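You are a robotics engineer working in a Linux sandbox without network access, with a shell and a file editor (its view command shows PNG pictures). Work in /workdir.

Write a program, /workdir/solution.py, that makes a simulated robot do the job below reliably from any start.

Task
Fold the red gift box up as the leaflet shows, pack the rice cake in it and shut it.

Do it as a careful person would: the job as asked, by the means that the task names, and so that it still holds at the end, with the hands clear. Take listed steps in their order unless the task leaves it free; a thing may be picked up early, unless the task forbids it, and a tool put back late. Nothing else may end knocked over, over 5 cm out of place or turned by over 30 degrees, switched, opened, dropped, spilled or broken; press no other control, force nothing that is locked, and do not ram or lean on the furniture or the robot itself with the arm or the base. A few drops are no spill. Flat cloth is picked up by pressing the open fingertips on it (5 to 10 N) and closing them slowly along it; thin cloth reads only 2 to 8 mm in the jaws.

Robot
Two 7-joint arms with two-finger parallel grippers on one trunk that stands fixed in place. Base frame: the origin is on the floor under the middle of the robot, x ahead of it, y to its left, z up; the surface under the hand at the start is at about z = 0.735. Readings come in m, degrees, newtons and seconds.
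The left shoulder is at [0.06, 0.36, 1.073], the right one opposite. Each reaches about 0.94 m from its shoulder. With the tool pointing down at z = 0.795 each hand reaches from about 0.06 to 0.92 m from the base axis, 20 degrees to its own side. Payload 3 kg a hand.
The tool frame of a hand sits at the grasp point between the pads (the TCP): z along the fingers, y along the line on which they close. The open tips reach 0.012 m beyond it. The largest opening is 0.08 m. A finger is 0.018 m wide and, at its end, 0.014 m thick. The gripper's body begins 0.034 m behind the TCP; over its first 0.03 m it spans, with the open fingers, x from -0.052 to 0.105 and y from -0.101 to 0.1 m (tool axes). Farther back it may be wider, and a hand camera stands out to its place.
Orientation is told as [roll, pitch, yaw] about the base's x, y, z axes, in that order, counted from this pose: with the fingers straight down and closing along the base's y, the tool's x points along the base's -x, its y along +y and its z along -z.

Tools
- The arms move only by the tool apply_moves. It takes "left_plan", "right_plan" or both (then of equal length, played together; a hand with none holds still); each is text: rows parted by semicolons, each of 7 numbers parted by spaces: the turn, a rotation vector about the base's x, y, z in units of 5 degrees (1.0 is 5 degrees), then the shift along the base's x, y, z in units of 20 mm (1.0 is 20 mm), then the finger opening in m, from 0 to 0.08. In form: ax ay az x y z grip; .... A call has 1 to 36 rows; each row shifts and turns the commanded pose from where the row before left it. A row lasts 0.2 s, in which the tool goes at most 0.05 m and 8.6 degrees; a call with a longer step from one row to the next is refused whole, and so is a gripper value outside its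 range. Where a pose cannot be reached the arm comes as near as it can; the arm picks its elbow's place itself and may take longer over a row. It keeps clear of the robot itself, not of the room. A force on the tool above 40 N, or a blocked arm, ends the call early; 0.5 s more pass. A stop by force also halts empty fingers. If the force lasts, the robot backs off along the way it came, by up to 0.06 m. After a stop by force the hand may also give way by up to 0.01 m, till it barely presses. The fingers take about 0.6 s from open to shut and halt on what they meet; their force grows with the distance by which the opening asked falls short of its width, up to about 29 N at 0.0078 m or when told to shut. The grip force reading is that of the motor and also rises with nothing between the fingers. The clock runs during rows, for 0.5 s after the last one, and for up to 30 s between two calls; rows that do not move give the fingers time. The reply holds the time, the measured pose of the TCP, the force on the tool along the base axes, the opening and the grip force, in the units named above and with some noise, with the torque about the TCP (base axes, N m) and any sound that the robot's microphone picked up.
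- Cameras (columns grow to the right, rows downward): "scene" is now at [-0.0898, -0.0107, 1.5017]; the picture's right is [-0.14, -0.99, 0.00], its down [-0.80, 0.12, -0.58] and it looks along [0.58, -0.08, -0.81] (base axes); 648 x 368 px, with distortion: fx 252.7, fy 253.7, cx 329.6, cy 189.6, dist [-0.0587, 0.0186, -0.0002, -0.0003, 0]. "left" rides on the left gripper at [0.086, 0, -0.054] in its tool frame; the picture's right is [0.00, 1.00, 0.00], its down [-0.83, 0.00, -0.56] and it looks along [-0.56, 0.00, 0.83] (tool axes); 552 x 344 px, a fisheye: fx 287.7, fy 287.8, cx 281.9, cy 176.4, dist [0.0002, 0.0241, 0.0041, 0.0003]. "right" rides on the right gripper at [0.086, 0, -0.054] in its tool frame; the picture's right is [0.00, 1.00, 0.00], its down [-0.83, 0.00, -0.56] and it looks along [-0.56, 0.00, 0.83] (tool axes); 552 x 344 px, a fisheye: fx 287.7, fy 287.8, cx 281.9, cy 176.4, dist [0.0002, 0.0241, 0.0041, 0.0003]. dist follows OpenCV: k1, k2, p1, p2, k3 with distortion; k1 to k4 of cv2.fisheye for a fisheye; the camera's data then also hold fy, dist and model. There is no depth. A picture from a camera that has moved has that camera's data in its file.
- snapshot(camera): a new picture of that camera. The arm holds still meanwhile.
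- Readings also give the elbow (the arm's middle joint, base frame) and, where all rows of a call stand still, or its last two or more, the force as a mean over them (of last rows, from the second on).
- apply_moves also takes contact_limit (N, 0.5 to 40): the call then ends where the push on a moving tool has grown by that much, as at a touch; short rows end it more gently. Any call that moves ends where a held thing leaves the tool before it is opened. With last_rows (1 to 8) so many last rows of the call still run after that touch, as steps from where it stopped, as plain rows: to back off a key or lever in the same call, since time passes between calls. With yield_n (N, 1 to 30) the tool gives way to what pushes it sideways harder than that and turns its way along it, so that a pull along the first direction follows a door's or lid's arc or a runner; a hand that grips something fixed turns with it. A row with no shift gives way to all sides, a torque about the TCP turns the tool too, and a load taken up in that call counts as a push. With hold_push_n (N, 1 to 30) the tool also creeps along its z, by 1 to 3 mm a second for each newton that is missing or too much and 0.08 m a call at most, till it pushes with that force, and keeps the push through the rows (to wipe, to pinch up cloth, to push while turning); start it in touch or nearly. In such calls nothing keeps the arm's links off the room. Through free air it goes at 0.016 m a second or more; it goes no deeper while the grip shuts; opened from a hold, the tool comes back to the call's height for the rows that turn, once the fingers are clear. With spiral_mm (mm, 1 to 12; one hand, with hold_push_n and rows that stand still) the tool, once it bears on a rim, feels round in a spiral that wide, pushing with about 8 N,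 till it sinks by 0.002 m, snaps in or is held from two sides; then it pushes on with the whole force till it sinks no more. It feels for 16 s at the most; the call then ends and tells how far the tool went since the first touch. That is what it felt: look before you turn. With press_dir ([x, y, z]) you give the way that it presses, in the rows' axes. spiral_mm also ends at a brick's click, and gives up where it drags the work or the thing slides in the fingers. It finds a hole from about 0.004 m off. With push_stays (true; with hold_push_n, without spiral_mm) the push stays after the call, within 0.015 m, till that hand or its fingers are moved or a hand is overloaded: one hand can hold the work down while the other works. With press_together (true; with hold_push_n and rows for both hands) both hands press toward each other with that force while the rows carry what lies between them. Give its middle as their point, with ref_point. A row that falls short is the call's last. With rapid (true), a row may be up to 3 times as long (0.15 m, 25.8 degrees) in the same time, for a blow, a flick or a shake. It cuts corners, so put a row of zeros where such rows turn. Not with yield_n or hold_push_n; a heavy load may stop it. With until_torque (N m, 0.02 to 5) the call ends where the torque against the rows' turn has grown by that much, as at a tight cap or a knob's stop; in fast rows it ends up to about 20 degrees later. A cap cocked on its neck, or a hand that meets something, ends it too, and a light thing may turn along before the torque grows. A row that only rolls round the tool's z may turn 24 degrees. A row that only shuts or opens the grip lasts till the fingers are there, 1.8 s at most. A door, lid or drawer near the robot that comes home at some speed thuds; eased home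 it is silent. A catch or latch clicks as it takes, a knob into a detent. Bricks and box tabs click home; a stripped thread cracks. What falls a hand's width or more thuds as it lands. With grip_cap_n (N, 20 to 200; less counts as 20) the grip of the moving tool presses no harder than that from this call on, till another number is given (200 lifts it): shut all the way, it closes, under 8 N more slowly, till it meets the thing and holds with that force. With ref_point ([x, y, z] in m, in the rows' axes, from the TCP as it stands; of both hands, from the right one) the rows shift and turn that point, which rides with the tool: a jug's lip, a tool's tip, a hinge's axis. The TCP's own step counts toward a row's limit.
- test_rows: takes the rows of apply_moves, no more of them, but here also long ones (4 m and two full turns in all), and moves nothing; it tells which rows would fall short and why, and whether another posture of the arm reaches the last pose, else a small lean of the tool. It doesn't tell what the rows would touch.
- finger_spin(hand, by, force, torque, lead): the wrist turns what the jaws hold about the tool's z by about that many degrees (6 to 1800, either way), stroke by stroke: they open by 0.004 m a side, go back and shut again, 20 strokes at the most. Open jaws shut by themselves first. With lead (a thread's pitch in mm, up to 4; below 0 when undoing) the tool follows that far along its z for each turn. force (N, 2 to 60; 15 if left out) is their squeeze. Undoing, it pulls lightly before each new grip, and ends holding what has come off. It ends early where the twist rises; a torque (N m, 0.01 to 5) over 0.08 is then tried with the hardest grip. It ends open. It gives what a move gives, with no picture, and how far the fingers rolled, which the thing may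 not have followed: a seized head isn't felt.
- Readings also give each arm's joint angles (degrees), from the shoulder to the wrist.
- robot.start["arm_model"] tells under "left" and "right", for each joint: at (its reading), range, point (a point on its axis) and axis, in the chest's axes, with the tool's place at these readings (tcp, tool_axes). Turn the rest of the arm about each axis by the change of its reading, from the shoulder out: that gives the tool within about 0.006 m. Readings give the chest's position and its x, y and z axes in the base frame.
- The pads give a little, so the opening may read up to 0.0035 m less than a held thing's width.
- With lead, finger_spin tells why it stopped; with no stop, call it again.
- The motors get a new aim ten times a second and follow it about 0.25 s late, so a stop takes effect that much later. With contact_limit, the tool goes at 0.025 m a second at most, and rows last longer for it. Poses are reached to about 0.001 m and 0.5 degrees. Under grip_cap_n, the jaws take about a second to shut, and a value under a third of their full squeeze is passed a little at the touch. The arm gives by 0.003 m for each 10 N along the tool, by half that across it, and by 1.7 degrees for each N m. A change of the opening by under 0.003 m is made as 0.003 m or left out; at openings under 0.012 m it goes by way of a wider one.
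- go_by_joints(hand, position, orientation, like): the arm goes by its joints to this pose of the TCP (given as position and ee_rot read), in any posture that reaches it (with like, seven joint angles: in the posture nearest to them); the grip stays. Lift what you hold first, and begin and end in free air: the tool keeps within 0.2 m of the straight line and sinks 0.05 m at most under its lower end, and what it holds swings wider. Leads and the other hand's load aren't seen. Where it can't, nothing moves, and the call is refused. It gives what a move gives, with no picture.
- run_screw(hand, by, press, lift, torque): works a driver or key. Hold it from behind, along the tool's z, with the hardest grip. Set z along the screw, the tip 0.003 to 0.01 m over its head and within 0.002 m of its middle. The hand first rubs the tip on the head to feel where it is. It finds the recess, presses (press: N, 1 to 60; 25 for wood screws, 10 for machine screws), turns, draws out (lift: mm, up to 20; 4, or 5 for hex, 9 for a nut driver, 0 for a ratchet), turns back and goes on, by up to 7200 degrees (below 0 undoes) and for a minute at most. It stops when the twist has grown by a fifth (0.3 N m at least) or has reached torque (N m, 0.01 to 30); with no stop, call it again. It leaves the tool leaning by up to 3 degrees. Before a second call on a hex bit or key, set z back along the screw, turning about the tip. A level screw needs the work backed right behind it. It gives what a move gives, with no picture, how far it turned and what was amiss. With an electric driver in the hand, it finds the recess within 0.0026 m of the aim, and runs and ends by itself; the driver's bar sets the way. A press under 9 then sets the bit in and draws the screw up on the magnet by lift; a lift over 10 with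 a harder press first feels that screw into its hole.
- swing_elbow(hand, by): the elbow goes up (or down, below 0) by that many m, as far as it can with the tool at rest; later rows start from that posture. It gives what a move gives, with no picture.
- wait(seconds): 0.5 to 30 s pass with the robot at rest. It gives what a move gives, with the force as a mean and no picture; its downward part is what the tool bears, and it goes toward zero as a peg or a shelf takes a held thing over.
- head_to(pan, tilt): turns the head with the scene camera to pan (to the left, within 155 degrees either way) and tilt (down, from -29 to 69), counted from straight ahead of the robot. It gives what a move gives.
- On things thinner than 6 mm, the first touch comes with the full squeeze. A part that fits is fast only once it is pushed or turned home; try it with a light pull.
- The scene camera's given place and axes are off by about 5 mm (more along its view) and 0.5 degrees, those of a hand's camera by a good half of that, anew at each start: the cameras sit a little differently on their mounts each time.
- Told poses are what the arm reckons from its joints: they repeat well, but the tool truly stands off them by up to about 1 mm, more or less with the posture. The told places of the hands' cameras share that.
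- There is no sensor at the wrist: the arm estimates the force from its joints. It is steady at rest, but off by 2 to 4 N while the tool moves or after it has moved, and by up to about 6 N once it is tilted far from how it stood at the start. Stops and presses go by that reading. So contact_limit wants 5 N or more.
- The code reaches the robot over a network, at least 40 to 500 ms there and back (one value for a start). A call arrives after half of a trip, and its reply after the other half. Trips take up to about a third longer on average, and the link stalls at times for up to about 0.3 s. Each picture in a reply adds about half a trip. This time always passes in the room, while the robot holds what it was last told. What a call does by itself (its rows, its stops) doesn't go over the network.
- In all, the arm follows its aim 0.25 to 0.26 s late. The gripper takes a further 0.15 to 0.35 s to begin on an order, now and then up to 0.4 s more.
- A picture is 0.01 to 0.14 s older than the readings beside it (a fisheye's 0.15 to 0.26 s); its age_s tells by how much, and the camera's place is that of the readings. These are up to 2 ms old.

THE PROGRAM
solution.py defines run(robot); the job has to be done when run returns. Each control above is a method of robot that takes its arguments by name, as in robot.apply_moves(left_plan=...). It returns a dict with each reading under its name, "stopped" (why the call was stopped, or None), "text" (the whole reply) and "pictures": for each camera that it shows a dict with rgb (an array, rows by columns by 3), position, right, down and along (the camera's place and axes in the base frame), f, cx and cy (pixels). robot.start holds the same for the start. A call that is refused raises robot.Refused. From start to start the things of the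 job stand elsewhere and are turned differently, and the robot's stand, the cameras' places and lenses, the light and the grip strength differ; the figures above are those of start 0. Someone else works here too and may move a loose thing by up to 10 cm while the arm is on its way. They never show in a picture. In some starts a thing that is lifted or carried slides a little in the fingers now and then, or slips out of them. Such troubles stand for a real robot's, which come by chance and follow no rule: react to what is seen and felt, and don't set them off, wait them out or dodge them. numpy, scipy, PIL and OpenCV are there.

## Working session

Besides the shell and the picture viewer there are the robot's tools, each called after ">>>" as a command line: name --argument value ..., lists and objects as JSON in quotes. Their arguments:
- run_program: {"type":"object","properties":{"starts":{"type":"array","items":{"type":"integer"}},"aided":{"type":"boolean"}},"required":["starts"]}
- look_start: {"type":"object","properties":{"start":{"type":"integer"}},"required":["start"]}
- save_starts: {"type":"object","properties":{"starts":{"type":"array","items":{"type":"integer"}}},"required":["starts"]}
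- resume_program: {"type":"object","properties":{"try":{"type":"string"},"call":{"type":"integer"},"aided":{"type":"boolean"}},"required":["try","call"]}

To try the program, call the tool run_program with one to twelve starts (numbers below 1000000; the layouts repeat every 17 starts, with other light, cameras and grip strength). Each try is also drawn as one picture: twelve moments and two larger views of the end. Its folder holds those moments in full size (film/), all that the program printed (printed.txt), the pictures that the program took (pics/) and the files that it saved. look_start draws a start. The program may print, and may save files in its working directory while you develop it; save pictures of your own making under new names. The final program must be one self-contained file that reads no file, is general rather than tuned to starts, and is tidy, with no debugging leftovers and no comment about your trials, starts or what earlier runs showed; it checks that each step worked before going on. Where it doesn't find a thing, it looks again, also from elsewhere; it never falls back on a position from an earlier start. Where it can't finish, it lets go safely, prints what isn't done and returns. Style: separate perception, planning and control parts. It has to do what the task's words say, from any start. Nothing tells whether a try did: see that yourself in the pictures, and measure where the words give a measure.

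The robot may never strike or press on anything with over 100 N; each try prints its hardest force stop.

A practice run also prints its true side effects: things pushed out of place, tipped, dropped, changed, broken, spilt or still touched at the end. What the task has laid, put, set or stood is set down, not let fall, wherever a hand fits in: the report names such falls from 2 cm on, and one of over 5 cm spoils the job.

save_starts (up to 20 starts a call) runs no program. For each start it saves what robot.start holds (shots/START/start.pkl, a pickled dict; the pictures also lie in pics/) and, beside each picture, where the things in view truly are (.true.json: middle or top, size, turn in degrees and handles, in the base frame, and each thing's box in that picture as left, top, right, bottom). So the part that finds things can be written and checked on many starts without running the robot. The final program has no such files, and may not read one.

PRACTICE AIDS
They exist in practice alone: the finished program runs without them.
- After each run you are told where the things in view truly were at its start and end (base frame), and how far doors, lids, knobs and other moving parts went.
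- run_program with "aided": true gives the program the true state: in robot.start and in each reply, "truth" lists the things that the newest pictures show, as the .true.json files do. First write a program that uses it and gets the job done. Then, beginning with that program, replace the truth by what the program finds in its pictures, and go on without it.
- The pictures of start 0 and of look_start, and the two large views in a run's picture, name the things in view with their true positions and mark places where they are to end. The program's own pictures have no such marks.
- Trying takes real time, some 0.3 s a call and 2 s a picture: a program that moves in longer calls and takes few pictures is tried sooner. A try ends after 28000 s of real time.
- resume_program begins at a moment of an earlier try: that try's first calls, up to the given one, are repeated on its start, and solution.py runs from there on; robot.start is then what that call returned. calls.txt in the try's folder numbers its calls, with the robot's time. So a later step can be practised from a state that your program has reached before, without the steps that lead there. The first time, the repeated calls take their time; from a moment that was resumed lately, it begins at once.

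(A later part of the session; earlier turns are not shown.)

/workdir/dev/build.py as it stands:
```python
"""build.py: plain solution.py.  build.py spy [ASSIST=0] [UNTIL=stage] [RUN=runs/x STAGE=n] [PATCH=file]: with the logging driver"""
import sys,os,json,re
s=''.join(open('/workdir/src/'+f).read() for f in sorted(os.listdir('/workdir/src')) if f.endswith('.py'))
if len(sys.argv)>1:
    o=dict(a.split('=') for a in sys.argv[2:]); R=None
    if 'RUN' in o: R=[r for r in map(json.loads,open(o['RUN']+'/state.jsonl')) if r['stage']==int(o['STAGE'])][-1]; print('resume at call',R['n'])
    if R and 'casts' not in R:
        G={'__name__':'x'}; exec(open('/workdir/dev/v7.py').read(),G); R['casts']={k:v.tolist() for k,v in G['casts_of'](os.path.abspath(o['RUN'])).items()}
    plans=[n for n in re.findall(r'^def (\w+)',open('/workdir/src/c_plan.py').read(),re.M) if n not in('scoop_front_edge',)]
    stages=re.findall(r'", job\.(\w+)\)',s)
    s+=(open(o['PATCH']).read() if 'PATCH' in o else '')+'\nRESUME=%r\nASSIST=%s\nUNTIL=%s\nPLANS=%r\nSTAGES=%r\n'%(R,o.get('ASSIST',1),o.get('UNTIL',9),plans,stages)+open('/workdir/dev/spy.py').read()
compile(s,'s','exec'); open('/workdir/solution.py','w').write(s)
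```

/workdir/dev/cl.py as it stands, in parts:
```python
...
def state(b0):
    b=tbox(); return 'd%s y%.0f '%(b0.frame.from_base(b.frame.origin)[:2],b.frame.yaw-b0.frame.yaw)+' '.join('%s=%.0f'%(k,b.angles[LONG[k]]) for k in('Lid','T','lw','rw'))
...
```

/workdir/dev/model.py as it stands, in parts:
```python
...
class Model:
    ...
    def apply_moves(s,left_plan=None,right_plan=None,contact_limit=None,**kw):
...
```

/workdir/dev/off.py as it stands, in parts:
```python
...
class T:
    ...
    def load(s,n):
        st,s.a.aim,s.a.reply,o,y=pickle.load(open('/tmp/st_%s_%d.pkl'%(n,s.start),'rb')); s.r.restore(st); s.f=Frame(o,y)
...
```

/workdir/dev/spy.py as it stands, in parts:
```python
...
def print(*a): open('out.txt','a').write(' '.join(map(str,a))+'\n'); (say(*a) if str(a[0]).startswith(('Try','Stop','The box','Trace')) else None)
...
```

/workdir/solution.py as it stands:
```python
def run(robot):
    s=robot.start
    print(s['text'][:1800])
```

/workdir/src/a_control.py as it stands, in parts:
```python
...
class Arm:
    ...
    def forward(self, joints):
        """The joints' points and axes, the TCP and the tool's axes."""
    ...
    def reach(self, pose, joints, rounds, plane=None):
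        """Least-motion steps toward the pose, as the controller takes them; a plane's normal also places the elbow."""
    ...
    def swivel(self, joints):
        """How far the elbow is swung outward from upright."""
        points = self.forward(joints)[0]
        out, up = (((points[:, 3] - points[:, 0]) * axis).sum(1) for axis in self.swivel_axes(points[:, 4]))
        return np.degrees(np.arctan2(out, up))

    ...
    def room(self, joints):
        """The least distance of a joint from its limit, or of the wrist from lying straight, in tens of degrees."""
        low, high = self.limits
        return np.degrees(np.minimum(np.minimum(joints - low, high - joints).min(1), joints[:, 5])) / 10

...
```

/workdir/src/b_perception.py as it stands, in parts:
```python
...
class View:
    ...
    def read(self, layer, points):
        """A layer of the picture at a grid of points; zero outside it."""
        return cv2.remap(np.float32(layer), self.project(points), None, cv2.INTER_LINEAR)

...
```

```bash
cd /workdir && sed -n '/^class Job/,/    def attempt/p' src/d_job.py | sed -n '1,200p'; grep -n "workplace\|carry(" src/d_job.py
```

```text
class Job:
    def __init__(self, robot):
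        self.arms = Arms(robot)
        self.eyes = Eyes(self.arms)
        self.box = self.board = self.cake = None
        self.seen = FLAT
        self.moved_last = ()

    # Means that all steps share

    def now(self, side):
        return self.arms.aimed(self.box.frame.mirrored(side))

    def angle(self, crease):
        return self.box.angles[crease]

    def wall_and_lid(self):
        return self.angle("back wall"), self.angle("back wall") + self.angle("lid")

    def expect(self, angles, shift=0):
        self.box = Box(self.box.frame.moved(shift), {**self.box.angles, **angles})

    def play(self, side, beats, later=(), **options):
        """After a stop, a hand that holds the box goes back to where it began."""
        frame, before = self.box.frame.mirrored(side), self.now(side)
        hands = {hand for each in beats for hand in each.ways}
        pinching = {hand for hand in hands if self.arms.pinches(frame.hand(hand))}
        self.moved_last = [frame.hand(hand) for hand in hands]
        try:
            self.arms.play(frame, beats, later, **options)
        except Trouble:
            pinching = {hand for hand in pinching if self.arms.pinches(frame.hand(hand))}
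            holders = {hand: before[hand] for hand in HANDS if hand not in hands or hand in pinching}
            if holders:
                self.arms.play(frame, [beat(FOLD, **holders)])
            raise

    def within_reach(self, side, plans):
        """The first of the plans that stretches neither arm, else the one that stretches them least."""
        frame = self.box.frame.mirrored(side)

        def stretch(plan):
            return max(self.arms.arm[frame.hand(hand)].stretch(frame.pose_to_base(pose)) for each in plan
                       for hand, way in each.ways.items() for pose in way)
        return min(plans, key=lambda plan: max(stretch(plan), 1))

    def bear_down(self, side, hand, force):
        """A hand that touches the card sinks or rises until it presses with about that force."""
        missing = force - self.arms.force(self.box.frame.mirrored(side).hand(hand))[2]
        if abs(missing) > 3:
            self.play(side, bear_down(self.now(side), hand, np.clip(missing / ARM_STIFFNESS, -3, 3.5)))

    def back_off(self):
        free = [hand for hand in self.moved_last if not self.arms.pinches(hand)]
        for plan in (draw_back, stand_up) if free else ():
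            with contextlib.suppress(Trouble):
                self.arms.play(GROUND, plan(self.arms.aimed(GROUND), free))
                return

    def park_hands(self):
        for side in (PLAIN, MIRRORED):
            self.play(side, park(self.now(side)))

    def mend_postures(self):
        """An idle arm that has got into a cramped posture takes up a roomy one on the way down to its parking place."""
        for side, hand in SIDE.items():
            now = self.now(side)
            idle = now["right"].point[2] > 70 and not self.arms.pinches(hand) and not hold_now(self.now(PLAIN))
            if idle and self.arms.is_cramped(hand):
                with contextlib.suppress(Trouble):
                    self.play(side, park(now, 120))
                    self.arms.spread_elbow(hand, self.box.frame.mirrored(side).pose_to_base(PARKED))

    def look(self, changed=()):
        """Measures the box anew; if it is not to be made out, again from farther off."""
        for _ in range(TRIES):
            held = any(map(self.arms.pinches, HANDS))
            box = locate_box(self.box, self.eyes.views(), changed, self.seen, 1.2 if held else 3)
            if box:
                self.box, self.seen = box, box.angles
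                return
            self.back_off()
        raise GiveUp("the box is not to be seen")

    def attempt(self, what, step, *arguments):
192:        if not choose_workplace(self.board, self.cake):
198:        place = choose_cake_place(self.board, self.workplace())
206:    def workplace(self):
207:        return choose_workplace(self.board, self.cake) or choose_workplace(self.board) or self.board.moved(-160)
216:        self.attempt("bring the box to the workplace", self.carry_box, side)
271:        frame, target = self.box.frame.mirrored(side), self.workplace()
272:        self.play(side, carry(self.now(side), *frame.from_base(target.origin)[:2], side * (target.yaw - frame.yaw)))
```

```bash
cd /workdir && sed -n '/    def fold_long_walls/,/    def open_lid/p' src/d_job.py
```

```text
    def fold_long_walls(self):
        side = MIRRORED if self.box.frame.yaw > 20 else PLAIN
        self.attempt("ease the back crease", self.ease_back_crease, side)
        self.attempt("fold the front wall", self.fold_front_wall, side)
        self.attempt("fold the back wall", self.fold_back_wall, side)
        self.attempt("bring the box to the workplace", self.carry_box, side)
        if side == MIRRORED:
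            self.play(side, let_go_front(self.now(side)))
            self.look()

    def overhang(self):
        return -BOARD_HALF[0] - self.board.from_base(self.box.frame.to_base((-HALF_WIDTH - WALL, 0, 0)))[0]

    def slide_to_edge(self):
        distance = 22 - self.overhang()
        choices = (WING_EDGE, WING_EDGE), (WING_EDGE, FLAP_EDGE), (FLAP_EDGE, WING_EDGE)
        self.play(PLAIN, self.within_reach(PLAIN, [slide_forward(distance, *edges) for edges in choices]))
        self.expect({}, -distance)
        self.look()
        return self.overhang() > 12

    def offer_front_edge(self, side):
        """A pad only gets under the front edge where that overhangs the board, which may be close to the trunk."""
        if self.overhang() < 12 and self.angle("front wall") < 12:
            self.attempt("slide the blank over the board's edge", self.slide_to_edge)
        if self.now(side)["left"].gap > SCOOP_GAP:
            self.play(side, set_gap(self.now(side), "left", SCOOP_GAP))

    def press_blank(self, side, u, force):
        self.play(side, touch_blank(self.now(side), u))
        self.bear_down(side, "right", force)

    def ease_back_crease(self, side):
        self.offer_front_edge(side)
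        self.press_blank(side, 70, 22)
        self.play(side, ease_back_crease(self.now(side)))
        self.press_blank(side, 12, 27)
        self.play(side, leave_front_edge())
        self.expect({"front wall": 0}, 3)
        return self.folded("back wall", 11, 6)

    def fold_front_wall(self, side):
        self.offer_front_edge(side)
        if self.now(side)["right"].point[2] > 25:
            self.press_blank(side, 12, 27)
        self.play(side, fold_front_wall(self.now(side)))
        self.expect({"back wall": 11}, 2)
        return self.folded("front wall", 64, 48)

    def fold_back_wall(self, side):
        self.play(side, hold_side_flap())
        self.bear_down(side, "left", 18)
        wall = max(self.angle("back wall"), 11)
        plans = [fold_back_wall(self.now(side), wall, v, gap) for v, gap in ((10, 76), (-32, 40))]
        self.play(side, self.within_reach(side, plans))
        self.expect({}, -6)
        return self.folded("back wall", 61, 46)

    def carry_box(self, side):
        self.hold_front_wall(side)
        frame, target = self.box.frame.mirrored(side), self.workplace()
        self.play(side, carry(self.now(side), *frame.from_base(target.origin)[:2], side * (target.yaw - frame.yaw)))
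        self.box = self.box._replace(frame=target)
        self.look()
        return np.linalg.norm(self.box.frame.origin - target.origin) < 15 and abs(self.box.frame.yaw - target.yaw) < 6

    # Leaflet steps 3 and 4: ears and outer walls

    def fold_ears(self):
        for end in ("back", "front"):
            self.attempt(f"fold the right {end} ear", self.fold_ear, PLAIN, end)
        self.change_hold_to_lid()
        for end in ("front", "back"):
            self.attempt(f"fold the left {end} ear", self.fold_ear, MIRRORED, end)
        self.play(MIRRORED, let_go_lid(self.now(MIRRORED)))
        self.play(PLAIN, park(self.now(PLAIN)))
        self.look(["back wall", "front wall"])

    def raise_outer_walls(self):
        self.attempt("raise the right side", self.raise_side, PLAIN)
        self.expect({"back wall": self.angle("back wall") + 3})
        self.change_hold_to_lid()
        self.attempt("raise the left side", self.raise_side, MIRRORED)

    def change_hold_to_lid(self):
        self.hold_lid(low=False)
        self.play(PLAIN, let_go_front(self.now(PLAIN)))
        self.look()

    def hold_for_side(self, side):
        if side == PLAIN:
            self.hold_front_wall()
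        else:
            self.hold_lid(low=False)

    def fold_ear(self, side, end):
        self.hold_for_side(side)
        self.play(side, fold_ear(1 if end == "back" else -1, self.angle(f"{end} wall") + 1))
        self.expect({"back wall": min(self.angle("back wall"), 53)})
        return self.folded(f"{SIDE[side]} {end} ear", 70, 48)

    def raise_side(self, side):
        self.hold_for_side(side)
        self.play(side, raise_side(self.now(side), *{PLAIN: (224, 4), MIRRORED: (98, 6.5)}[side]))
        return self.folded(f"{SIDE[side]} outer wall", 45, 32)

    # Leaflet step 5: inner walls

    def fold_double_walls(self):
        self.attempt("set the front and back wall upright", self.bar_left_side)
        self.attempt("fold the right double wall", self.fold_double_wall, PLAIN)
        self.hold_lid(low=True)
        self.lift_bar()
        self.attempt("fold the left double wall", self.fold_double_wall, MIRRORED)

    def bar_left_side(self):
        """The left palm holds the left flap over the ears, and so both long walls, while the right side is folded."""
        self.hold_lid(low=False)
        if self.angle("left wall top") > 70:
            self.lift_bar()
        self.attempt("right the back wall", self.right_back_wall)
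        self.play(MIRRORED, bar_side(self.now(MIRRORED)))
        self.play(MIRRORED, let_go_lid(self.now(MIRRORED)))
        self.play(PLAIN, park(self.now(PLAIN)))
        self.expect({"front wall": 84, "back wall": 85, "lid": 0, "right outer wall": 18,
                     "left outer wall": 90, "left wall top": 90, "left front ear": 90, "left back ear": 90}, 15)
        self.look(["back wall", "front wall", "right outer wall"])
        return min(self.angle("front wall"), self.angle("back wall")) > 72

    def right_back_wall(self):
        self.hold_lid(low=False)
        self.play(MIRRORED, swing_lid(self.now(MIRRORED), 85 - self.angle("back wall")))
        self.expect({"lid": 4}, -5)
        return self.folded("back wall", 80, 66)

    def lift_bar(self):
        self.play(MIRRORED, lift_bar(self.now(MIRRORED)))
        self.expect({"left outer wall": 47, "left wall top": 54, "left front ear": 83})
        self.regrip_lid(["left outer wall"], low=True)

    def fold_double_wall(self, side):
        outer, top, inner = (f"{SIDE[side]} {part}" for part in ("outer wall", "wall top", "inner wall"))
        if side == MIRRORED:
            self.hold_lid(low=True)
        self.arms.heard = ""
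        with contextlib.suppress(Trouble):
            self.play(side, roll_side(side == PLAIN or self.angle(outer) < 34))
            self.latch(side)
        latched = "click" in self.arms.heard
        if latched:
            self.expect({outer: 90, top: 82, inner: 98, f"{SIDE[side]} front ear": 90, f"{SIDE[side]} back ear": 90,
                         "front wall": 88, "back wall": 88})
            if side == MIRRORED:
                self.play(side, let_go_lid(self.now(side)))
        self.play(side, leave_side(self.now(side)))
        self.look([] if latched else [outer, top, inner])
        return latched

    def latch(self, side):
        """The tab lies over its slot when the double wall is squeezed just flat; a harder squeeze keeps it up."""
        hand, asked = SIDE[side], 7.0
        self.play(side, seat_side())
        for _ in range(7):
            self.play(side, squeeze_side(asked, 21))
            gap, grip = self.arms.gap(hand), self.arms.grip(hand)
            if gap < DOUBLE_WALL - 1.5:
                return
            for stroke in (press_side(asked, 10.5), squeeze_side(asked, 13)):
                if "click" not in self.arms.heard:
                    self.play(side, stroke)
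            if "click" in self.arms.heard:
                self.play(side, squeeze_side(0, 20))
                return
            stiffness = np.clip(grip / max(gap - asked, 0.5), 2, 8)
            asked = max(DOUBLE_WALL - (10 if gap < DOUBLE_WALL + 0.5 else max(12, grip + 3)) / stiffness, 0)

    # The rice cake

    def open_lid(self):
```

```bash
cd /workdir && export OMP_NUM_THREADS=1 OPENBLAS_NUM_THREADS=1 && head -c 700 runs/098_start714/state.jsonl; echo; sed -n 1,60p dev/job.py | cut -c1-220; python3 - <<'E'
import json,glob
for r in sorted(glob.glob('runs/09[128]_start*')):
    try: S=[json.loads(l) for l in open(r+'/state.jsonl')]
    except Exception: continue
    print(r[5:], ' '.join(f"{s['stage']}:({s['box'][0][0]:.0f},{s['box'][0][1]:.0f},{s['box'][1]:.0f})" for s in S if s['stage'] in (2,4,5,6,7,8) and s.get('box')))
E
```

```text
{"n": 0, "stage": 0, "box": null, "board": null, "cake": null, "mounts": {"scene": [0.0, 0.0, 0.0, 0.0, 0.0, 0.0], "left": [0.0, 0.0, 0.0, 0.0, 0.0, 0.0], "right": [0.0, 0.0, 0.0, 0.0, 0.0, 0.0]}, "casts": {"scene": [1.0, 1.0, 1.0], "left": [1.0, 1.0, 1.0], "right": [1.0, 1.0, 1.0]}, "aim": {"left": [[607.3, 19.2, 1022.6999999999999], [[-0.9999969538288952, 0.0017453283658983088, -0.0017453257076118663], [0.0017453257076118663, 0.9999984769132877, 3.046171104809261e-06], [0.0017453283658983088, 2.117582368135751e-22, -0.9999984769132877]], 80.0], "right": [[524.8000000000001, -363.70000000000005, 1072.5], [[-1.0, 0.0, 0.0], [0.0, 1.0, 0.0], [0.0, 0.0, -1.0]], 80.0]}}
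{"n": 37, "stage": 1, "b
"""offline: whole job on my physics model with truth-stubbed eyes.  job.py [-v] start ..."""
exec(open('/workdir/dev/off.py').read())
NOISE=float(os.environ.get('NOISE',0)); VERB='-v' in sys.argv
def tbox():
    r=M.reply(None); A={t['name'][13:]:t['now'] for t in r['truth'] if 'now' in t}; return Box(truth_frame(r),A)
def noisy(b,loose):
    return Box(b.frame.moved(*M.rng.normal(0,NOISE,2),yaw=M.rng.normal(0,NOISE*.35)),{c:a+M.rng.normal(0,NOISE*(1 if c in('back wall','lid') else 2))*(c in loose or 8<abs(a)<80) for c,a in b.angles.items()})
Eyes.views=lambda s:[M.wait(0.1)]
Eyes.calibrate=lambda s,b,v:b
Eyes.balance=lambda s,b,v:v
def find_blank(v): return tbox()
def locate_box(g,v,changed,*a):
    b=tbox(); e=g.frame.from_base(b.frame.origin)[:2]
    if VERB: print('      look: off',e,'%.0f'%(b.frame.yaw-g.frame.yaw),' '.join('%s=%.0f(%.0f)'%(SH['red gift box '+c],b.angles[c],g.angles[c]) for c in CREASES if abs(b.angles[c]-g.angles[c])>4))
    return noisy(b,changed)
def find_board(v,f): return f.moved(185)
def find_cake(v,*a):
    c=[t for t in M.reply(None)['truth'] if t['name']=='rice cake'][0]; return Cake(np.array(c['centre'])*1000+M.rng.normal(0,NOISE,3),c['yaw'],0)
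def cake_is_at(v,c):
    e=find_cake(v).centre-c.centre; VERB and print('      held',e); return np.linalg.norm(e)<20
follow_cake=find_cake
def lid_is_down(b,v): return tbox().angles["lid"]>66
def cake_is_inside(b,v): p=b.frame.from_base(find_cake(v).centre); return abs(p[0])<30 and abs(p[1])<30 and p[2]<30
NAMES=[]
import inspect
src=open('/workdir/src/c_plan.py').read()
def named(n,f):
    def w(*a,**k):
        r=f(*a,**k)
        if isinstance(r,list) and r and isinstance(r[0],Beat): NAMES.append(n)
        return r
    return w
for n in re.findall(r'^def (\w+)',src,re.M): globals()[n]=named(n,globals()[n])
play0=Arms.play
def play(s,f,beats,later=(),**k):
    name='+'.join(NAMES)+('~' if f.side<0 else ''); NAMES.clear(); ACC.clear(); b0=tbox(); err=''
    try: play0(s,f,beats,later,**k)
    except Trouble as e: err=' TROUBLE '+str(e); raise
    finally:
        b=tbox(); fl=' '.join('%s=%.0f'%kv for kv in sorted(ACC.items()) if kv[0][0]=='!' or re.search('cake|leaf|table|core',kv[0]) and kv[1]>0.5 and 'floor' not in kv[0] and not('cake' in name and 'tip' in kv[0] and kv
        if fl or err: FLAGS.append(name+':'+fl+err)
        if VERB: print('%s t=%.0f d%s y%.1f | %s | %s%s'%(name,s.reply['time_s'],b0.frame.from_base(b.frame.origin)[:2],b.frame.yaw-b0.frame.yaw,' '.join('%s=%.0f'%(SH['red gift box '+c],a) for c,a in b.angles.items() if
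Arms.play=play
def make(start,**kw):
    global M,ACC,FLAGS
    M=Model(start,**kw); ACC={}; FLAGS=[]
    def wrap(am):
        def w(**k):
            r=am(**k)
            for k,v in M.log.items(): ACC[k]=(min if k[0]=='!' and 'reach' not in k else max)(ACC.get(k,v),v)
            return r
        return w
    M.apply_moves=wrap(M.apply_moves); M.go_by_joints=wrap(M.go_by_joints); M.swing_elbow=wrap(M.swing_elbow); return M
if __name__=='__main__':
  for s in [a for a in sys.argv[1:] if a[0]!='-']:
    run(make(int(s),seed=int(s)+int(os.environ.get('SEED',0)))); b=tbox()
    print('==',s,'t=%.0f'%M.d.time,b.frame.origin[:2],' '.join('%s=%.0f'%(SH['red gift box '+c],a) for c,a in b.angles.items() if c in('lid','tuck flap','back wall','front wall')),FLAGS,flush=True)Traceback (most recent call last):
  File "<stdin>", line 5, in <module>
  File "<stdin>", line 5, in <genexpr>
TypeError: unsupported format string passed to list.__format__
```

```bash
cd /workdir && export OMP_NUM_THREADS=1 OPENBLAS_NUM_THREADS=1 && python3 - <<'E'
import json,glob
s=[json.loads(l) for l in open('runs/098_start714/state.jsonl')][3]; print(str(s['box'])[:200])
for r in sorted(glob.glob('runs/09[128]_start*')):
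    try: S=[json.loads(l) for l in open(r+'/state.jsonl')]
    except Exception: continue
    def f(b):
        o=b[0][0]; return f"({o[0]:.0f},{o[1]:.0f},{b[0][1]:.0f})"
    print(r[5:8]+r[14:], ' '.join(f"{s['stage']}:"+f(s['box']) for s in S if s['stage'] in (2,4,5,6,8) and s.get('box')))
E
```

```text
[[[441.8198204125391, -259.5171222382169, 744.0], -1.3060385162250219], {'front wall': 60.63603344491732, 'back wall': 52.23131243632789, 'lid': 3.3648247603211257, 'tuck flap': 0.046725163227753136, 
091308 2:(439,-163,-2) 4:(448,-164,-2) 5:(448,-163,-2) 6:(448,-163,-2)
091510 2:(451,-162,-2) 4:(462,-165,-4) 5:(462,-166,-4) 6:(461,-166,-4)
091512 2:(442,-161,-1) 4:(460,-167,-1) 5:(459,-167,-1) 6:(459,-167,-1)
091513 2:(431,-171,-1) 4:(448,-174,-1) 5:(448,-174,-1) 6:(450,-178,-1)
091525 2:(430,-206,-2) 4:(438,-209,-3) 5:(438,-208,-3) 6:(438,-207,-3)
091612 2:(452,-161,-2) 4:(463,-164,-5) 5:(464,-164,-5) 6:(464,-164,-5)
091613 2:(456,-161,-1) 4:(474,-165,-2) 5:(474,-164,-2) 6:(474,-164,-2)
091617 2:(456,-162,-2) 4:(468,-165,-3) 5:(468,-164,-3) 6:(468,-164,-3)
091619 2:(535,-39,-2) 4:(553,-46,-1) 5:(552,-45,-1) 6:(552,-45,-1)
091621 2:(456,-206,-2) 4:(463,-208,-4) 5:(462,-208,-4) 6:(463,-207,-5)
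091623 2:(457,-160,-2) 4:(472,-164,-3) 5:(472,-162,-4) 6:(472,-162,-3)
091626 2:(449,-161,-1) 4:(459,-162,-3) 5:(458,-160,-3) 6:(458,-161,-3)
092629 2:(440,-261,-2) 4:(439,-264,-1) 5:(452,-267,-3) 6:(451,-267,-3) 8:(453,-269,-3)
092630 2:(456,-161,-2) 4:(456,-160,-2) 5:(469,-160,-3) 6:(470,-159,-3) 8:(472,-159,-3)
092631 2:(437,-160,-1) 4:(437,-160,-2) 5:(450,-163,-3) 6:(450,-162,-3) 8:(453,-162,-4)
092632 2:(430,-171,-2) 4:(429,-171,-3) 5:(441,-174,-4) 6:(442,-173,-4) 8:(446,-176,-5)
092633 2:(446,-210,-2) 4:(445,-209,-3) 5:(455,-213,-5) 6:(456,-214,-5) 8:(459,-213,-6)
092634 2:(456,-159,-2) 4:(456,-160,-0) 5:(472,-164,-1) 6:(470,-164,-0) 8:(475,-166,1)
092636 2:(534,-41,-2) 4:(534,-42,-3) 5:(546,-49,-3) 6:(545,-48,-3) 8:(547,-49,-2)
092637 
092639 2:(449,-201,-2) 4:(447,-201,-1) 5:(459,-203,-3) 6:(458,-202,-3) 8:(458,-201,-2)
092642 2:(455,-181,-2) 4:(455,-181,-1) 5:(471,-186,-1) 6:(470,-184,-1) 8:(473,-183,-1)
092644 2:(431,-206,-2) 4:(434,-205,-1) 5:(452,-210,-1) 6:(452,-209,-2) 8:(456,-208,-2)
092645 2:(456,-160,-2) 4:(458,-160,-2) 5:(471,-164,-3) 6:(470,-162,-3) 8:(472,-163,-3)
098714 2:(441,-261,-1) 4:(444,-259,-1) 5:(462,-263,-0) 6:(462,-262,-1) 8:(466,-262,0)
098715 2:(456,-161,-2) 4:(455,-162,-1) 5:(464,-164,-4) 6:(465,-163,-4) 8:(466,-164,-4)
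098716 2:(439,-162,-0) 4:(439,-160,-1) 5:(451,-166,-4) 6:(451,-167,-4) 8:(456,-166,-5)
098717 2:(432,-171,-1) 4:(433,-170,-1) 5:(443,-174,-1) 6:(442,-174,-1) 8:(449,-177,-2)
098718 2:(446,-207,-2) 4:(446,-205,-1) 5:(461,-207,-2) 6:(461,-205,-3) 8:(464,-205,-2)
098719 2:(457,-159,-1) 4:(459,-159,-1) 5:(471,-163,-1) 6:(469,-162,-1) 8:(472,-161,-1)
098720 2:(456,-211,-2) 4:(457,-210,-2) 5:(472,-212,-3) 6:(472,-211,-3) 8:(474,-209,-3)
098721 2:(535,-41,-2) 4:(534,-43,-2) 5:(548,-49,-2) 6:(547,-48,-2) 8:(549,-49,-2)
098722 2:(457,-195,-1) 4:(456,-195,-0) 5:(471,-200,0) 6:(471,-199,0) 8:(473,-199,0)
098723 2:(455,-207,-2) 4:(455,-203,-3) 5:(466,-209,-5) 6:(467,-209,-6) 8:(471,-209,-7)
098724 2:(455,-202,-1) 4:(455,-201,-2) 5:(470,-205,-2) 6:(469,-204,-2) 8:(473,-203,-1)
098725 2:(455,-162,-2) 4:(458,-161,-2) 5:(472,-169,-2) 6:(472,-169,-2) 8:(475,-169,-2)
```

```bash
cd /workdir && export OMP_NUM_THREADS=1 OPENBLAS_NUM_THREADS=1 && (NOISE=1 timeout 550 python3 dev/job.py -v 731 > /tmp/j731.txt 2>&1 & NOISE=1 timeout 550 python3 dev/job.py -v 729 > /tmp/j729.txt 2>&1; wait); for s in 731 729; do grep -n "cake\|==\|Trying\|push_lid" /tmp/j$s.txt | cut -c1-60,150-330 | tail -12; done
```

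```text
14:take_cake_ends t=45 d[0. 0.] y0.0 |  | Ltip-/core=8 Rtip-
15:carry_cake+release_cake+slide_cake t=51 d[0. 0.] y0.0 |  
17:over_cake t=58 d[0. 0.] y0.0 |  | 
89:push_lid_back~ t=290 d[-0. -0.] y-0.1 | Lid=-47 | Rtip+/r
93:over_cake t=297 d[ 0. -0.] y0.0 |  | 
94:over_cake_ends t=300 d[ 0. -0.] y0.0 |  | 
96:take_cake_ends+carry_cake+carry_cake+bring_cake+carry_cak
97:beside_cake_ends t=308 d[ 0. -0.] y0.0 |  | 
98:take_cake_ends t=310 d[0. 0.] y0.0 |  | Ltip-/core=8 Rtip
99:carry_cake+carry_cake+bring_cake t=320 d[0. 0.] y0.0 |  |
101:carry_cake+release_cake+lay_cake t=325 d[1. 0.] y-0.0 | 
133:== 731 t=428 [ 458. -156.] F=87 B=88 Lid=93 T=86 [':Ltip
5:steer_cake+over_cake+astride_cake t=18 d[0. 0.] y0.0 |  | 
6:astride_cake t=21 d[0. 0.] y0.0 |  | 
8:over_cake t=32 d[0. 0.] y0.0 |  | 
79:push_lid_back~ t=256 d[-0. -0.] y-0.0 | Lid=-47 | Rtip+/r
83:over_cake t=263 d[ 0. -0.] y0.0 |  | 
84:over_cake_ends t=266 d[ 0. -0.] y0.0 |  | 
86:take_cake_ends+carry_cake+carry_cake+bring_cake+carry_cak
87:beside_cake_ends t=274 d[ 0. -0.] y0.0 |  | 
88:take_cake_ends t=277 d[0. 0.] y0.0 |  | Ltip-/core=7 Rtip
89:carry_cake+carry_cake+bring_cake t=286 d[0. 0.] y0.0 |  |
91:carry_cake+release_cake+lay_cake t=291 d[1. 0.] y-0.1 |  
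123:== 729 t=394 [ 438. -201.] F=87 B=88 Lid=92 T=86 [':Ltip 'fold_wing:B/cake=2']
```

```bash
cd /workdir && python3 - <<'E'
import json,glob,numpy as np,os
for run,lo in (('runs/102_start729',190),('runs/102_start731',150)):
  print(run)
  for f in sorted(glob.glob(run+'/pics/*_left.json')+glob.glob(run+'/pics/*_right.json')):
    n=int(os.path.basename(f)[:3])
    if n<lo or n>lo+75: continue
    d=json.load(open(f)); d=d.get('camera',d)
    R=np.array([d['right'],d['down'],d['along']]).T
    C=np.array([[0,1,0],[-.83,0,-.56],[-.56,0,.83]]).T
    T=R@np.linalg.inv(C); p=np.array(d['position'])-T@[.086,0,-.054]
    print(' ',os.path.basename(f)[:-5],(p*1000).round(),'z',T[:,2].round(2),'x',T[:,0].round(2), end='\n' if 'right' in f else '')
E
```

```text
runs/102_start729
  191_left [453.  31. 931.] z [-0.02 -0.43 -0.9 ] x [-0.29  0.87 -0.41]  192_right [ 421. -461.  933.] z [ 0.03  0.42 -0.91] x [-0.39 -0.83 -0.39]
  195_left [502. 181. 955.] z [-0. -0. -1.] x [-1.   -0.02  0.  ]  196_right [ 421. -461.  933.] z [ 0.03  0.42 -0.91] x [-0.39 -0.83 -0.39]
  200_left [646. 185. 833.] z [-0. -0. -1.] x [-0.02  1.   -0.  ]  201_right [358. 177. 836.] z [-0.01  0.01 -1.  ] x [ 0.01 -1.   -0.01]
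  206_left [644. 188. 773.] z [-0. -0. -1.] x [-0.03  1.   -0.  ]  207_right [354. 177. 777.] z [-0.01  0.   -1.  ] x [ 0.04 -1.   -0.  ]
  212_left [430. -98. 856.] z [ 0.31 -0.02 -0.95] x [-0.95  0.06 -0.31]  213_right [ 413. -329.  859.] z [ 0.3  -0.02 -0.95] x [ 0.95 -0.06  0.3 ]
  217_left [436. -98. 852.] z [ 0.31 -0.02 -0.95] x [-0.95  0.06 -0.31]  218_right [ 418. -329.  866.] z [ 0.3  -0.04 -0.95] x [ 0.95 -0.05  0.3 ]
  221_left [430. -99. 857.] z [ 0.31 -0.02 -0.95] x [-0.95  0.06 -0.31]  222_right [ 415. -330.  860.] z [ 0.31 -0.03 -0.95] x [ 0.95 -0.07  0.31]
  226_left [437. -79. 920.] z [ 0.31 -0.02 -0.95] x [-0.95  0.06 -0.31]  227_right [ 419. -345.  907.] z [ 0.31 -0.02 -0.95] x [ 0.95 -0.07  0.31]
  234_left [500. 183. 956.] z [-0.01  0.   -1.  ] x [ 1.    0.03 -0.01]  235_right [ 420. -382.  952.] z [ 0.22  0.12 -0.97] x [ 0.77 -0.62  0.1 ]
  238_left [380. 244. 955.] z [-0.  0. -1.] x [-0.  1.  0.]  239_right [ 420. -382.  952.] z [ 0.22  0.12 -0.97] x [ 0.77 -0.62  0.1 ]
  242_left [440.  34. 955.] z [-0.   -0.01 -1.  ] x [ 0.    1.   -0.01]  243_right [ 420. -382.  952.] z [ 0.22  0.12 -0.97] x [ 0.77 -0.62  0.1 ]
  246_left [ 440. -218.  836.] z [-0. -0. -1.] x [ 0.07  1.   -0.  ]  247_right [ 420. -382.  952.] z [ 0.22  0.12 -0.97] x [ 0.77 -0.62  0.1 ]
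  252_left [ 438. -220.  877.] z [-0. -0. -1.] x [ 0.06  1.   -0.  ]  253_right [ 420. -382.  952.] z [ 0.22  0.12 -0.97] x [ 0.77 -0.62  0.1 ]
  258_left [ 439. -219.  956.] z [-0. -0. -1.] x [ 0.06  1.   -0.  ]  259_right [ 420. -382.  952.] z [ 0.22  0.12 -0.97] x [ 0.77 -0.62  0.1 ]
  262_left [ 439. -219.  836.] z [-0. -0. -1.] x [ 0.07  1.   -0.  ]  263_right [ 420. -382.  952.] z [ 0.22  0.12 -0.97] x [ 0.77 -0.62  0.1 ]
runs/102_start731
  155_left [ 358. -176.  770.] z [ 0.02 -0.01 -1.  ] x [ 0.01  1.   -0.01]  156_right [ 420. -507.  933.] z [ 0.02  0.43 -0.9 ] x [-0.39 -0.83 -0.4 ]
  161_left [340. -72. 836.] z [-0.01 -0.14 -0.99] x [ 0.04  0.99 -0.14]  162_right [ 482. -349.  867.] z [-0.01  0.71 -0.7 ] x [0.07 0.7  0.71]
  173_left [442. -16. 931.] z [-0.01 -0.43 -0.9 ] x [-0.32  0.86 -0.4 ]  174_right [ 486. -399.  917.] z [-0.02  0.71 -0.71] x [0.07 0.7  0.7 ]
  179_left [421. -83. 888.] z [-0.01 -0.79 -0.61] x [ 0.04  0.61 -0.79]  180_right [ 419. -358.  783.] z [ 0. -0. -1.] x [-1.    0.03 -0.  ]
  184_left [440. -18. 932.] z [-0.   -0.43 -0.9 ] x [-0.32  0.85 -0.41]  185_right [ 419. -358.  783.] z [ 0. -0. -1.] x [-1.    0.03 -0.  ]
  188_left [440. -18. 932.] z [-0.   -0.43 -0.9 ] x [-0.32  0.85 -0.41]  189_right [ 430. -510.  932.] z [ 0.02  0.42 -0.9 ] x [-0.37 -0.84 -0.4 ]
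  192_left [490. 128. 956.] z [ 0.  0. -1.] x [-1.   -0.02 -0.  ]  193_right [ 430. -510.  932.] z [ 0.02  0.42 -0.9 ] x [-0.37 -0.84 -0.4 ]
  197_left [634. 136. 833.] z [-0.01 -0.   -1.  ] x [-0.05  1.   -0.  ]  198_right [347. 120. 836.] z [-0. -0. -1.] x [ 0.05 -1.    0.  ]
  202_left [632. 127. 774.] z [ 0. -0. -1.] x [ 0.  1. -0.]  203_right [345. 126. 775.] z [-0.  0. -1.] x [-0. -1. -0.]
  210_left [425. -82. 886.] z [ 0.22 -0.   -0.97] x [-0.97  0.03 -0.22]  211_right [ 423. -296.  858.] z [ 0.3  -0.02 -0.95] x [ 0.95 -0.03  0.3 ]
  216_left [422. -85. 938.] z [ 0.15 -0.01 -0.99] x [-0.99  0.03 -0.15]  217_right [ 422. -293.  860.] z [ 0.3  -0.01 -0.95] x [ 0.95 -0.02  0.3 ]
  222_left [421. -85. 970.] z [ 0.1  -0.01 -0.99] x [-0.99  0.03 -0.1 ]  223_right [ 422. -293.  860.] z [ 0.3  -0.01 -0.95] x [ 0.95 -0.02  0.3 ]
```

View /workdir/runs/102_start729/film.png

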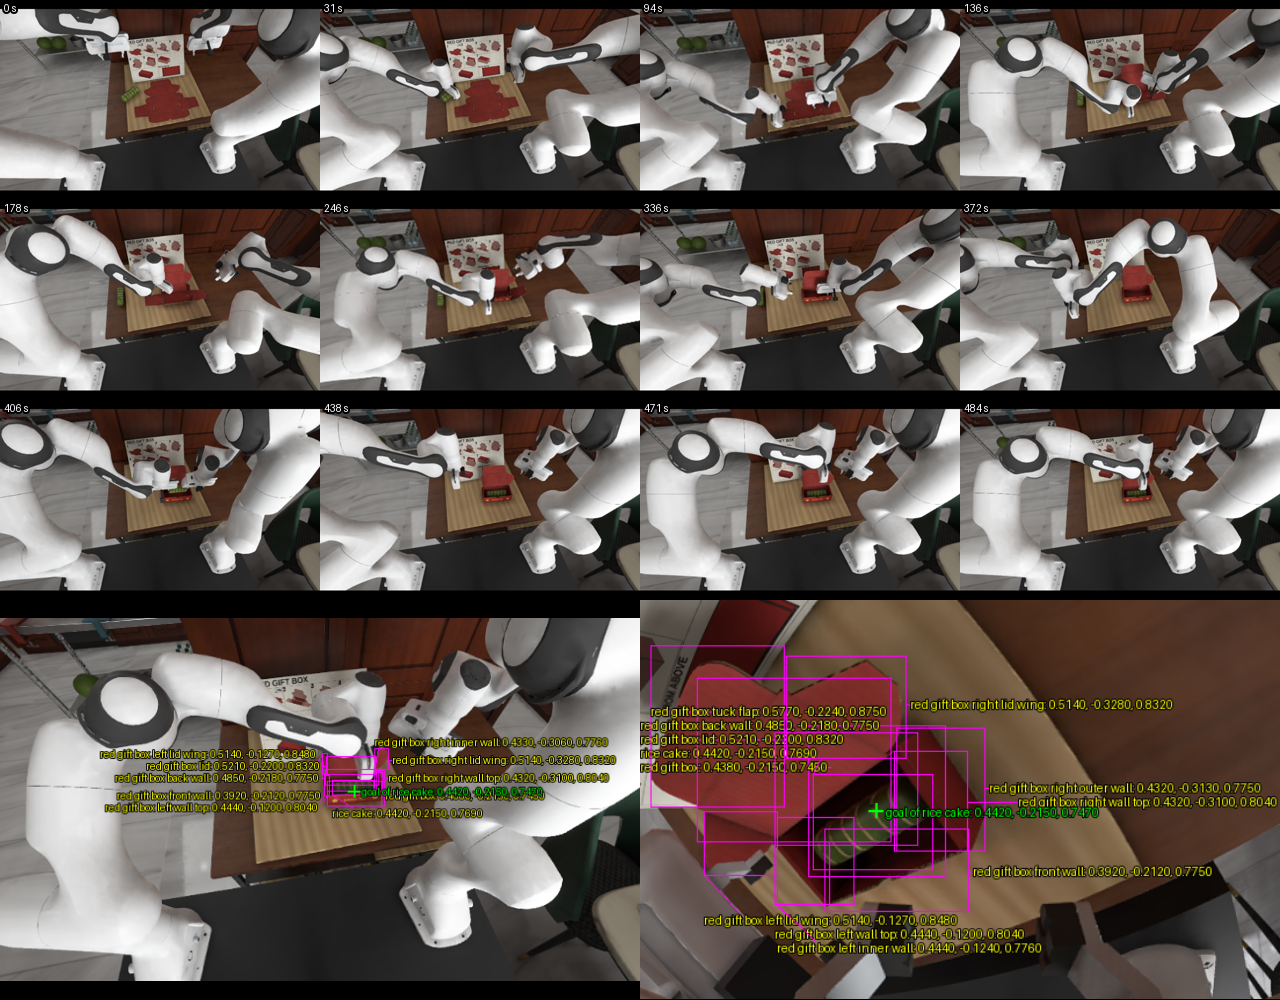

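```bash
cd /workdir && export OMP_NUM_THREADS=1 OPENBLAS_NUM_THREADS=1 && python3 dev/build.py && cat > /tmp/k1.py <<'E'
import pickle,numpy as np
exec(open('/workdir/solution.py').read())
np.set_printoptions(precision=1,suppress=True,linewidth=170)
st=pickle.load(open('/workdir/shots/731/start.pkl','rb'))
print(np.array(st['arm_model']['right']['range']).T)
A=Arm(st,'right'); q=np.radians([[-89.2, 22.4, 88.3, 160.4, -91.9, 21.8, -95.1]])
pts,ax,tcp,tool=A.forward(q); print(pts[0],tcp, A.swivel(q))
for y in range(-272,-440,-20):
    q,e=A.reach(Pose(np.array([423,y,858.]),tool[0],80),q,4); print(y,np.degrees(q[0]),e,A.swivel(q),A.room(q))
E
python3 /tmp/k1.py; python3 - <<'E'
import json
for r in ('098_start714','092_start629','098_start718','092_start644'):
    L=[json.loads(l) for l in open('/workdir/runs/'+r+'/log.jsonl')]
    print(r,list(L[5].keys()) if r.endswith('714') else '')
E
```

```text
[[-164.  -99. -164.    6. -164.  -33. -209.]
 [ 164.   99.  164.  174.  164.  179.  119.]]
[[  60.1 -359.9 1072.9]
 [  60.1 -359.9 1072.9]
 [  61.8 -480.3 1365.1]
 [ 144.3 -481.4 1364.1]
 [ 349.  -356.9 1052.9]
 [ 349.  -356.9 1052.9]
 [ 392.  -271.2  953. ]] [[ 423.1 -272.8  858. ]] [22.4]
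-272 [-89.1  22.4  88.3 160.4 -91.9  21.8 -95. ] [0.] [22.4] [1.4]
-292 [-93.5  22.5  88.7 161.  -92.8  20.7 -97.8] [0.] [22.6] [1.3]
-312 [ -97.6   22.7   88.7  161.5  -93.6   19.6 -100.8] [0.] [22.7] [1.3]
-332 [-101.2   22.8   88.3  161.7  -94.1   18.6 -104.1] [0.] [22.9] [1.2]
-352 [-104.5   23.    87.6  161.8  -94.3   17.5 -107.7] [0.] [23.] [1.2]
-372 [-107.4   23.1   86.6  161.8  -94.2   16.4 -111.5] [0.] [23.1] [1.2]
-392 [-109.9   23.2   85.3  161.5  -93.7   15.4 -115.5] [0.] [23.2] [1.2]
-412 [-112.    23.4   83.8  161.2  -92.9   14.5 -119.9] [0.] [23.4] [1.3]
-432 [-113.7   23.7   82.2  160.7  -91.6   13.8 -124.5] [0.] [23.7] [1.3]
098_start714 ['n', 'call', 'args', 'stopped', 'text', 'time_s', 'left_position', 'left_ee_rot', 'left_force', 'left_ft_torque', 'left_finger_gap', 'left_grip_force', 'left_joint angles', 'left_elbow', 'right_position', 'right_ee_rot', 'right_force', 'right_ft_torque', 'right_finger_gap', 'right_grip_force', 'right_joint angles', 'right_elbow', 'chest position', 'chest axes', 'head pan, tilt', 'truth']
092_start629 
098_start718 
092_start644 
```

```bash
cd /workdir && cat > solution.py <<'E'
def run(robot):
    def show(r):
        print('>>',r['text'][:420].replace('\n',' | '))
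    def mv(n,row,lrow=None):
        r=robot.apply_moves(right_plan=';'.join([row]*n),left_plan=';'.join([lrow or row]*n))
        t=r['text']; print('MOVE',r['stopped'],r['right_position'],r['right_joint angles'],r['left_position'],r['left_joint angles'],[l for l in t.split('\n') if ':' not in l[:24] or 'reach' in l or 'short' in l])
    for name,row,n in (('-y','0 0 0 0 -1 0 .08',8),('up','0 0 0 0 0 1 .08',4),('down','0 0 0 0 0 -1 .08',4),('+x','0 0 0 1 0 0 .08',3),('-x','0 0 0 -1 0 0 .08',3)):
        print(name); show(robot.test_rows(right_plan=';'.join([row]*n)))
    mv(4,'0 0 0 0 -0.5 0 .08')
    mv(4,'0 0 0 0 -0.5 0 .08')
    show(robot.test_rows(right_plan=';'.join(['0 0 0 0 -1 0 .08']*4)))
E
```

```text
(no output)
```

>>> resume_program --try "102_start731" --call 182

```text
start 731: the program ran to its end; ended at 374 s after 8 calls; force stops 0; side effects: gift roll is still touched; picture: runs/105_start731/film.png
truly, at the start (base frame, m): red gift box middle [0.386, -0.192, 0.745], turned -89.0 degrees; rice cake middle [0.488, 0.082, 0.765], turned -3.0 degrees; red gift box inside top [0.39, -0.192, 0.747], turned -89.0 degrees; red gift box right inner wall middle [0.389, -0.384, 0.745], turned to -0.0 degrees (shut 90.0, open 0.0); red gift box right back ear middle [0.462, -0.305, 0.745], turned to 0.0 degrees (shut 90.0, open 0.0); red gift box right lid wing middle [0.538, -0.297, 0.745], turned to 0.0 degrees (shut 90.0, open 0.0); red gift box right wall top middle [0.389, -0.352, 0.745], turned to -0.0 degrees (shut 90.0, open 0.0); red gift box right outer wall middle [0.388, -0.32, 0.745], turned to 0.0 degrees (shut 90.0, open 0.0); red gift box left lid wing middle [0.534, -0.08, 0.745], turned to 0.0 degrees (shut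 90.0, open 0.0); red gift box left back ear middle [0.458, -0.075, 0.745], turned to 0.0 degrees (shut 90.0, open 0.0); red gift box left inner wall middle [0.382, 0.001, 0.745], turned to -0.0 degrees (shut 90.0, open 0.0); red gift box right front ear middle [0.314, -0.308, 0.745], turned to -0.0 degrees (shut 90.0, open 0.0); red gift box left wall top middle [0.383, -0.031, 0.745], turned to -0.0 degrees (shut 90.0, open 0.0); gift box leaflet middle [0.749, -0.185, 0.877], turned -89.0 degrees; red gift box lid middle [0.536, -0.189, 0.745], turned to -0.0 degrees (shut 90.0, open 0.0); red gift box left outer wall middle [0.383, -0.064, 0.745], turned to 0.0 degrees (shut 90.0, open 0.0)
truly, at the end (base frame, m): red gift box middle [0.427, -0.458, 0.782], turned -72.0 degrees; rice cake middle [0.431, -0.19, 0.84], turned 89.0 degrees; red gift box inside top [0.43, -0.457, 0.78], turned -72.0 degrees; red gift box left wall top middle [0.441, -0.352, 0.819], turned to 84.6 degrees (shut 90.0, open 0.0); red gift box left front ear middle [0.397, -0.368, 0.837], turned to 88.7 degrees (shut 90.0, open 0.0); red gift box left outer wall middle [0.418, -0.357, 0.8], turned to 88.8 degrees (shut 90.0, open 0.0); red gift box left inner wall middle [0.421, -0.363, 0.801], turned to 94.7 degrees (shut 90.0, open 0.0); red gift box left back ear middle [0.449, -0.35, 0.767], turned to 88.7 degrees (shut 90.0, open 0.0); red gift box left lid wing middle [0.518, -0.314, 0.749], turned to 0.9 degrees (shut 90.0, open 0.0); red gift box front wall middle [0.409, -0.464, 0.846], turned to 59.4 degrees (shut 90.0, open 0.0); red gift box back wall middle [0.482, -0.44, 0.747], turned to 55.2 degrees (shut 90.0, open 0.0); red gift box lid middle [0.553, -0.417, 0.748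], turned to -4.6 degrees (shut 90.0, open 0.0); gift box work board middle [0.571, -0.188, 0.739], turned -89.0 degrees; red gift box tuck flap middle [0.62, -0.395, 0.746], turned to -1.0 degrees (shut 90.0, open 0.0); red gift box right back ear middle [0.512, -0.539, 0.765], turned to 64.3 degrees (shut 90.0, open 0.0); red gift box right front ear middle [0.445, -0.573, 0.844], turned to -0.7 degrees (shut 90.0, open 0.0)
truly, parts that move: red gift box right inner wall turns from 90 (shut) to 0 (open) degrees: -0 at the start, -0.5 to -0 on the way, -0.5 at the end; red gift box right back ear turns from 90 (shut) to 0 (open) degrees: 0 at the start, 0 to 64.3 on the way, 64.3 at the end; red gift box right lid wing turns from 90 (shut) to 0 (open) degrees: 0 at the start, 0 to 0.2 on the way, 0.2 at the end; red gift box right wall top turns from 90 (shut) to 0 (open) degrees: -0 at the start, -0 to -0 on the way, -0 at the end; red gift box right outer wall turns from 90 (shut) to 0 (open) degrees: 0 at the start, 0 to 0 on the way, 0 at the end; red gift box left lid wing turns from 90 (shut) to 0 (open) degrees: 0 at the start, 0 to 0.9 on the way, 0.9 at the end; red gift box left back ear turns from 90 (shut) to 0 (open) degrees: 0 at the start, 0 to 88.7 on the way, 88.7 at the end; red gift box left inner wall turns from 90 (shut) to 0 (open) degrees: -0 at the start, -0 to 94.7 on the way, 94.7 at the end
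-y
>> right hand would fall short: row 2, 3, 4, 5, 6, 7, 8 (row 2: the arm would meet the robot's body; short by 0.015 m and 0.0 degrees; another posture of the arm reaches the last pose)
up
>> every row is in reach
down
>> every row is in reach
+x
>> every row is in reach
-x
>> right hand would fall short: row 1, 2, 3 (row 1: the arm would meet the robot's body; short by 0.016 m and 0.0 degrees; another posture of the arm reaches the last pose)
MOVE None [0.422, -0.2986, 0.8573] [-94.7, 22.3, 88.7, 161.2, -93.1, 20.4, -98.6] [0.4294, -0.0698, 0.8577] [-11.2, 43.1, 64.3, 124.8, -78.4, 50.5, 102.5] ["right hand out of reach, approached as far as the arm can: row 3 (row 3: the arm would meet the robot's body; short by 0.005 m and 0.0 degrees)", "left joints allow a turn about the tool's z of: [310.0, -20.0]", "right joints allow a turn about the tool's z of: [30.0, -110.0]"]
MOVE None [0.423, -0.3001, 0.8565] [-94.5, 22.2, 88.4, 161.1, -93.1, 20.6, -98.6] [0.4307, -0.0786, 0.8575] [-9.4, 43.8, 63.6, 123.2, -78.1, 51.4, 102.6] ["right hand out of reach, approached as far as the arm can: row 1 (row 1: the arm would meet the robot's body; short by 0.01 m and 0.0 degrees)", "left joints allow a turn about the tool's z of: [310.0, -20.0]", "right joints allow a turn about the tool's z of: [30.0, -110.0]"]
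>> right hand would fall short: row 1, 2, 3, 4 (row 1: the arm would meet the robot's body; short by 0.02 m and 0.0 degrees; another posture of the arm reaches the last pose)
```

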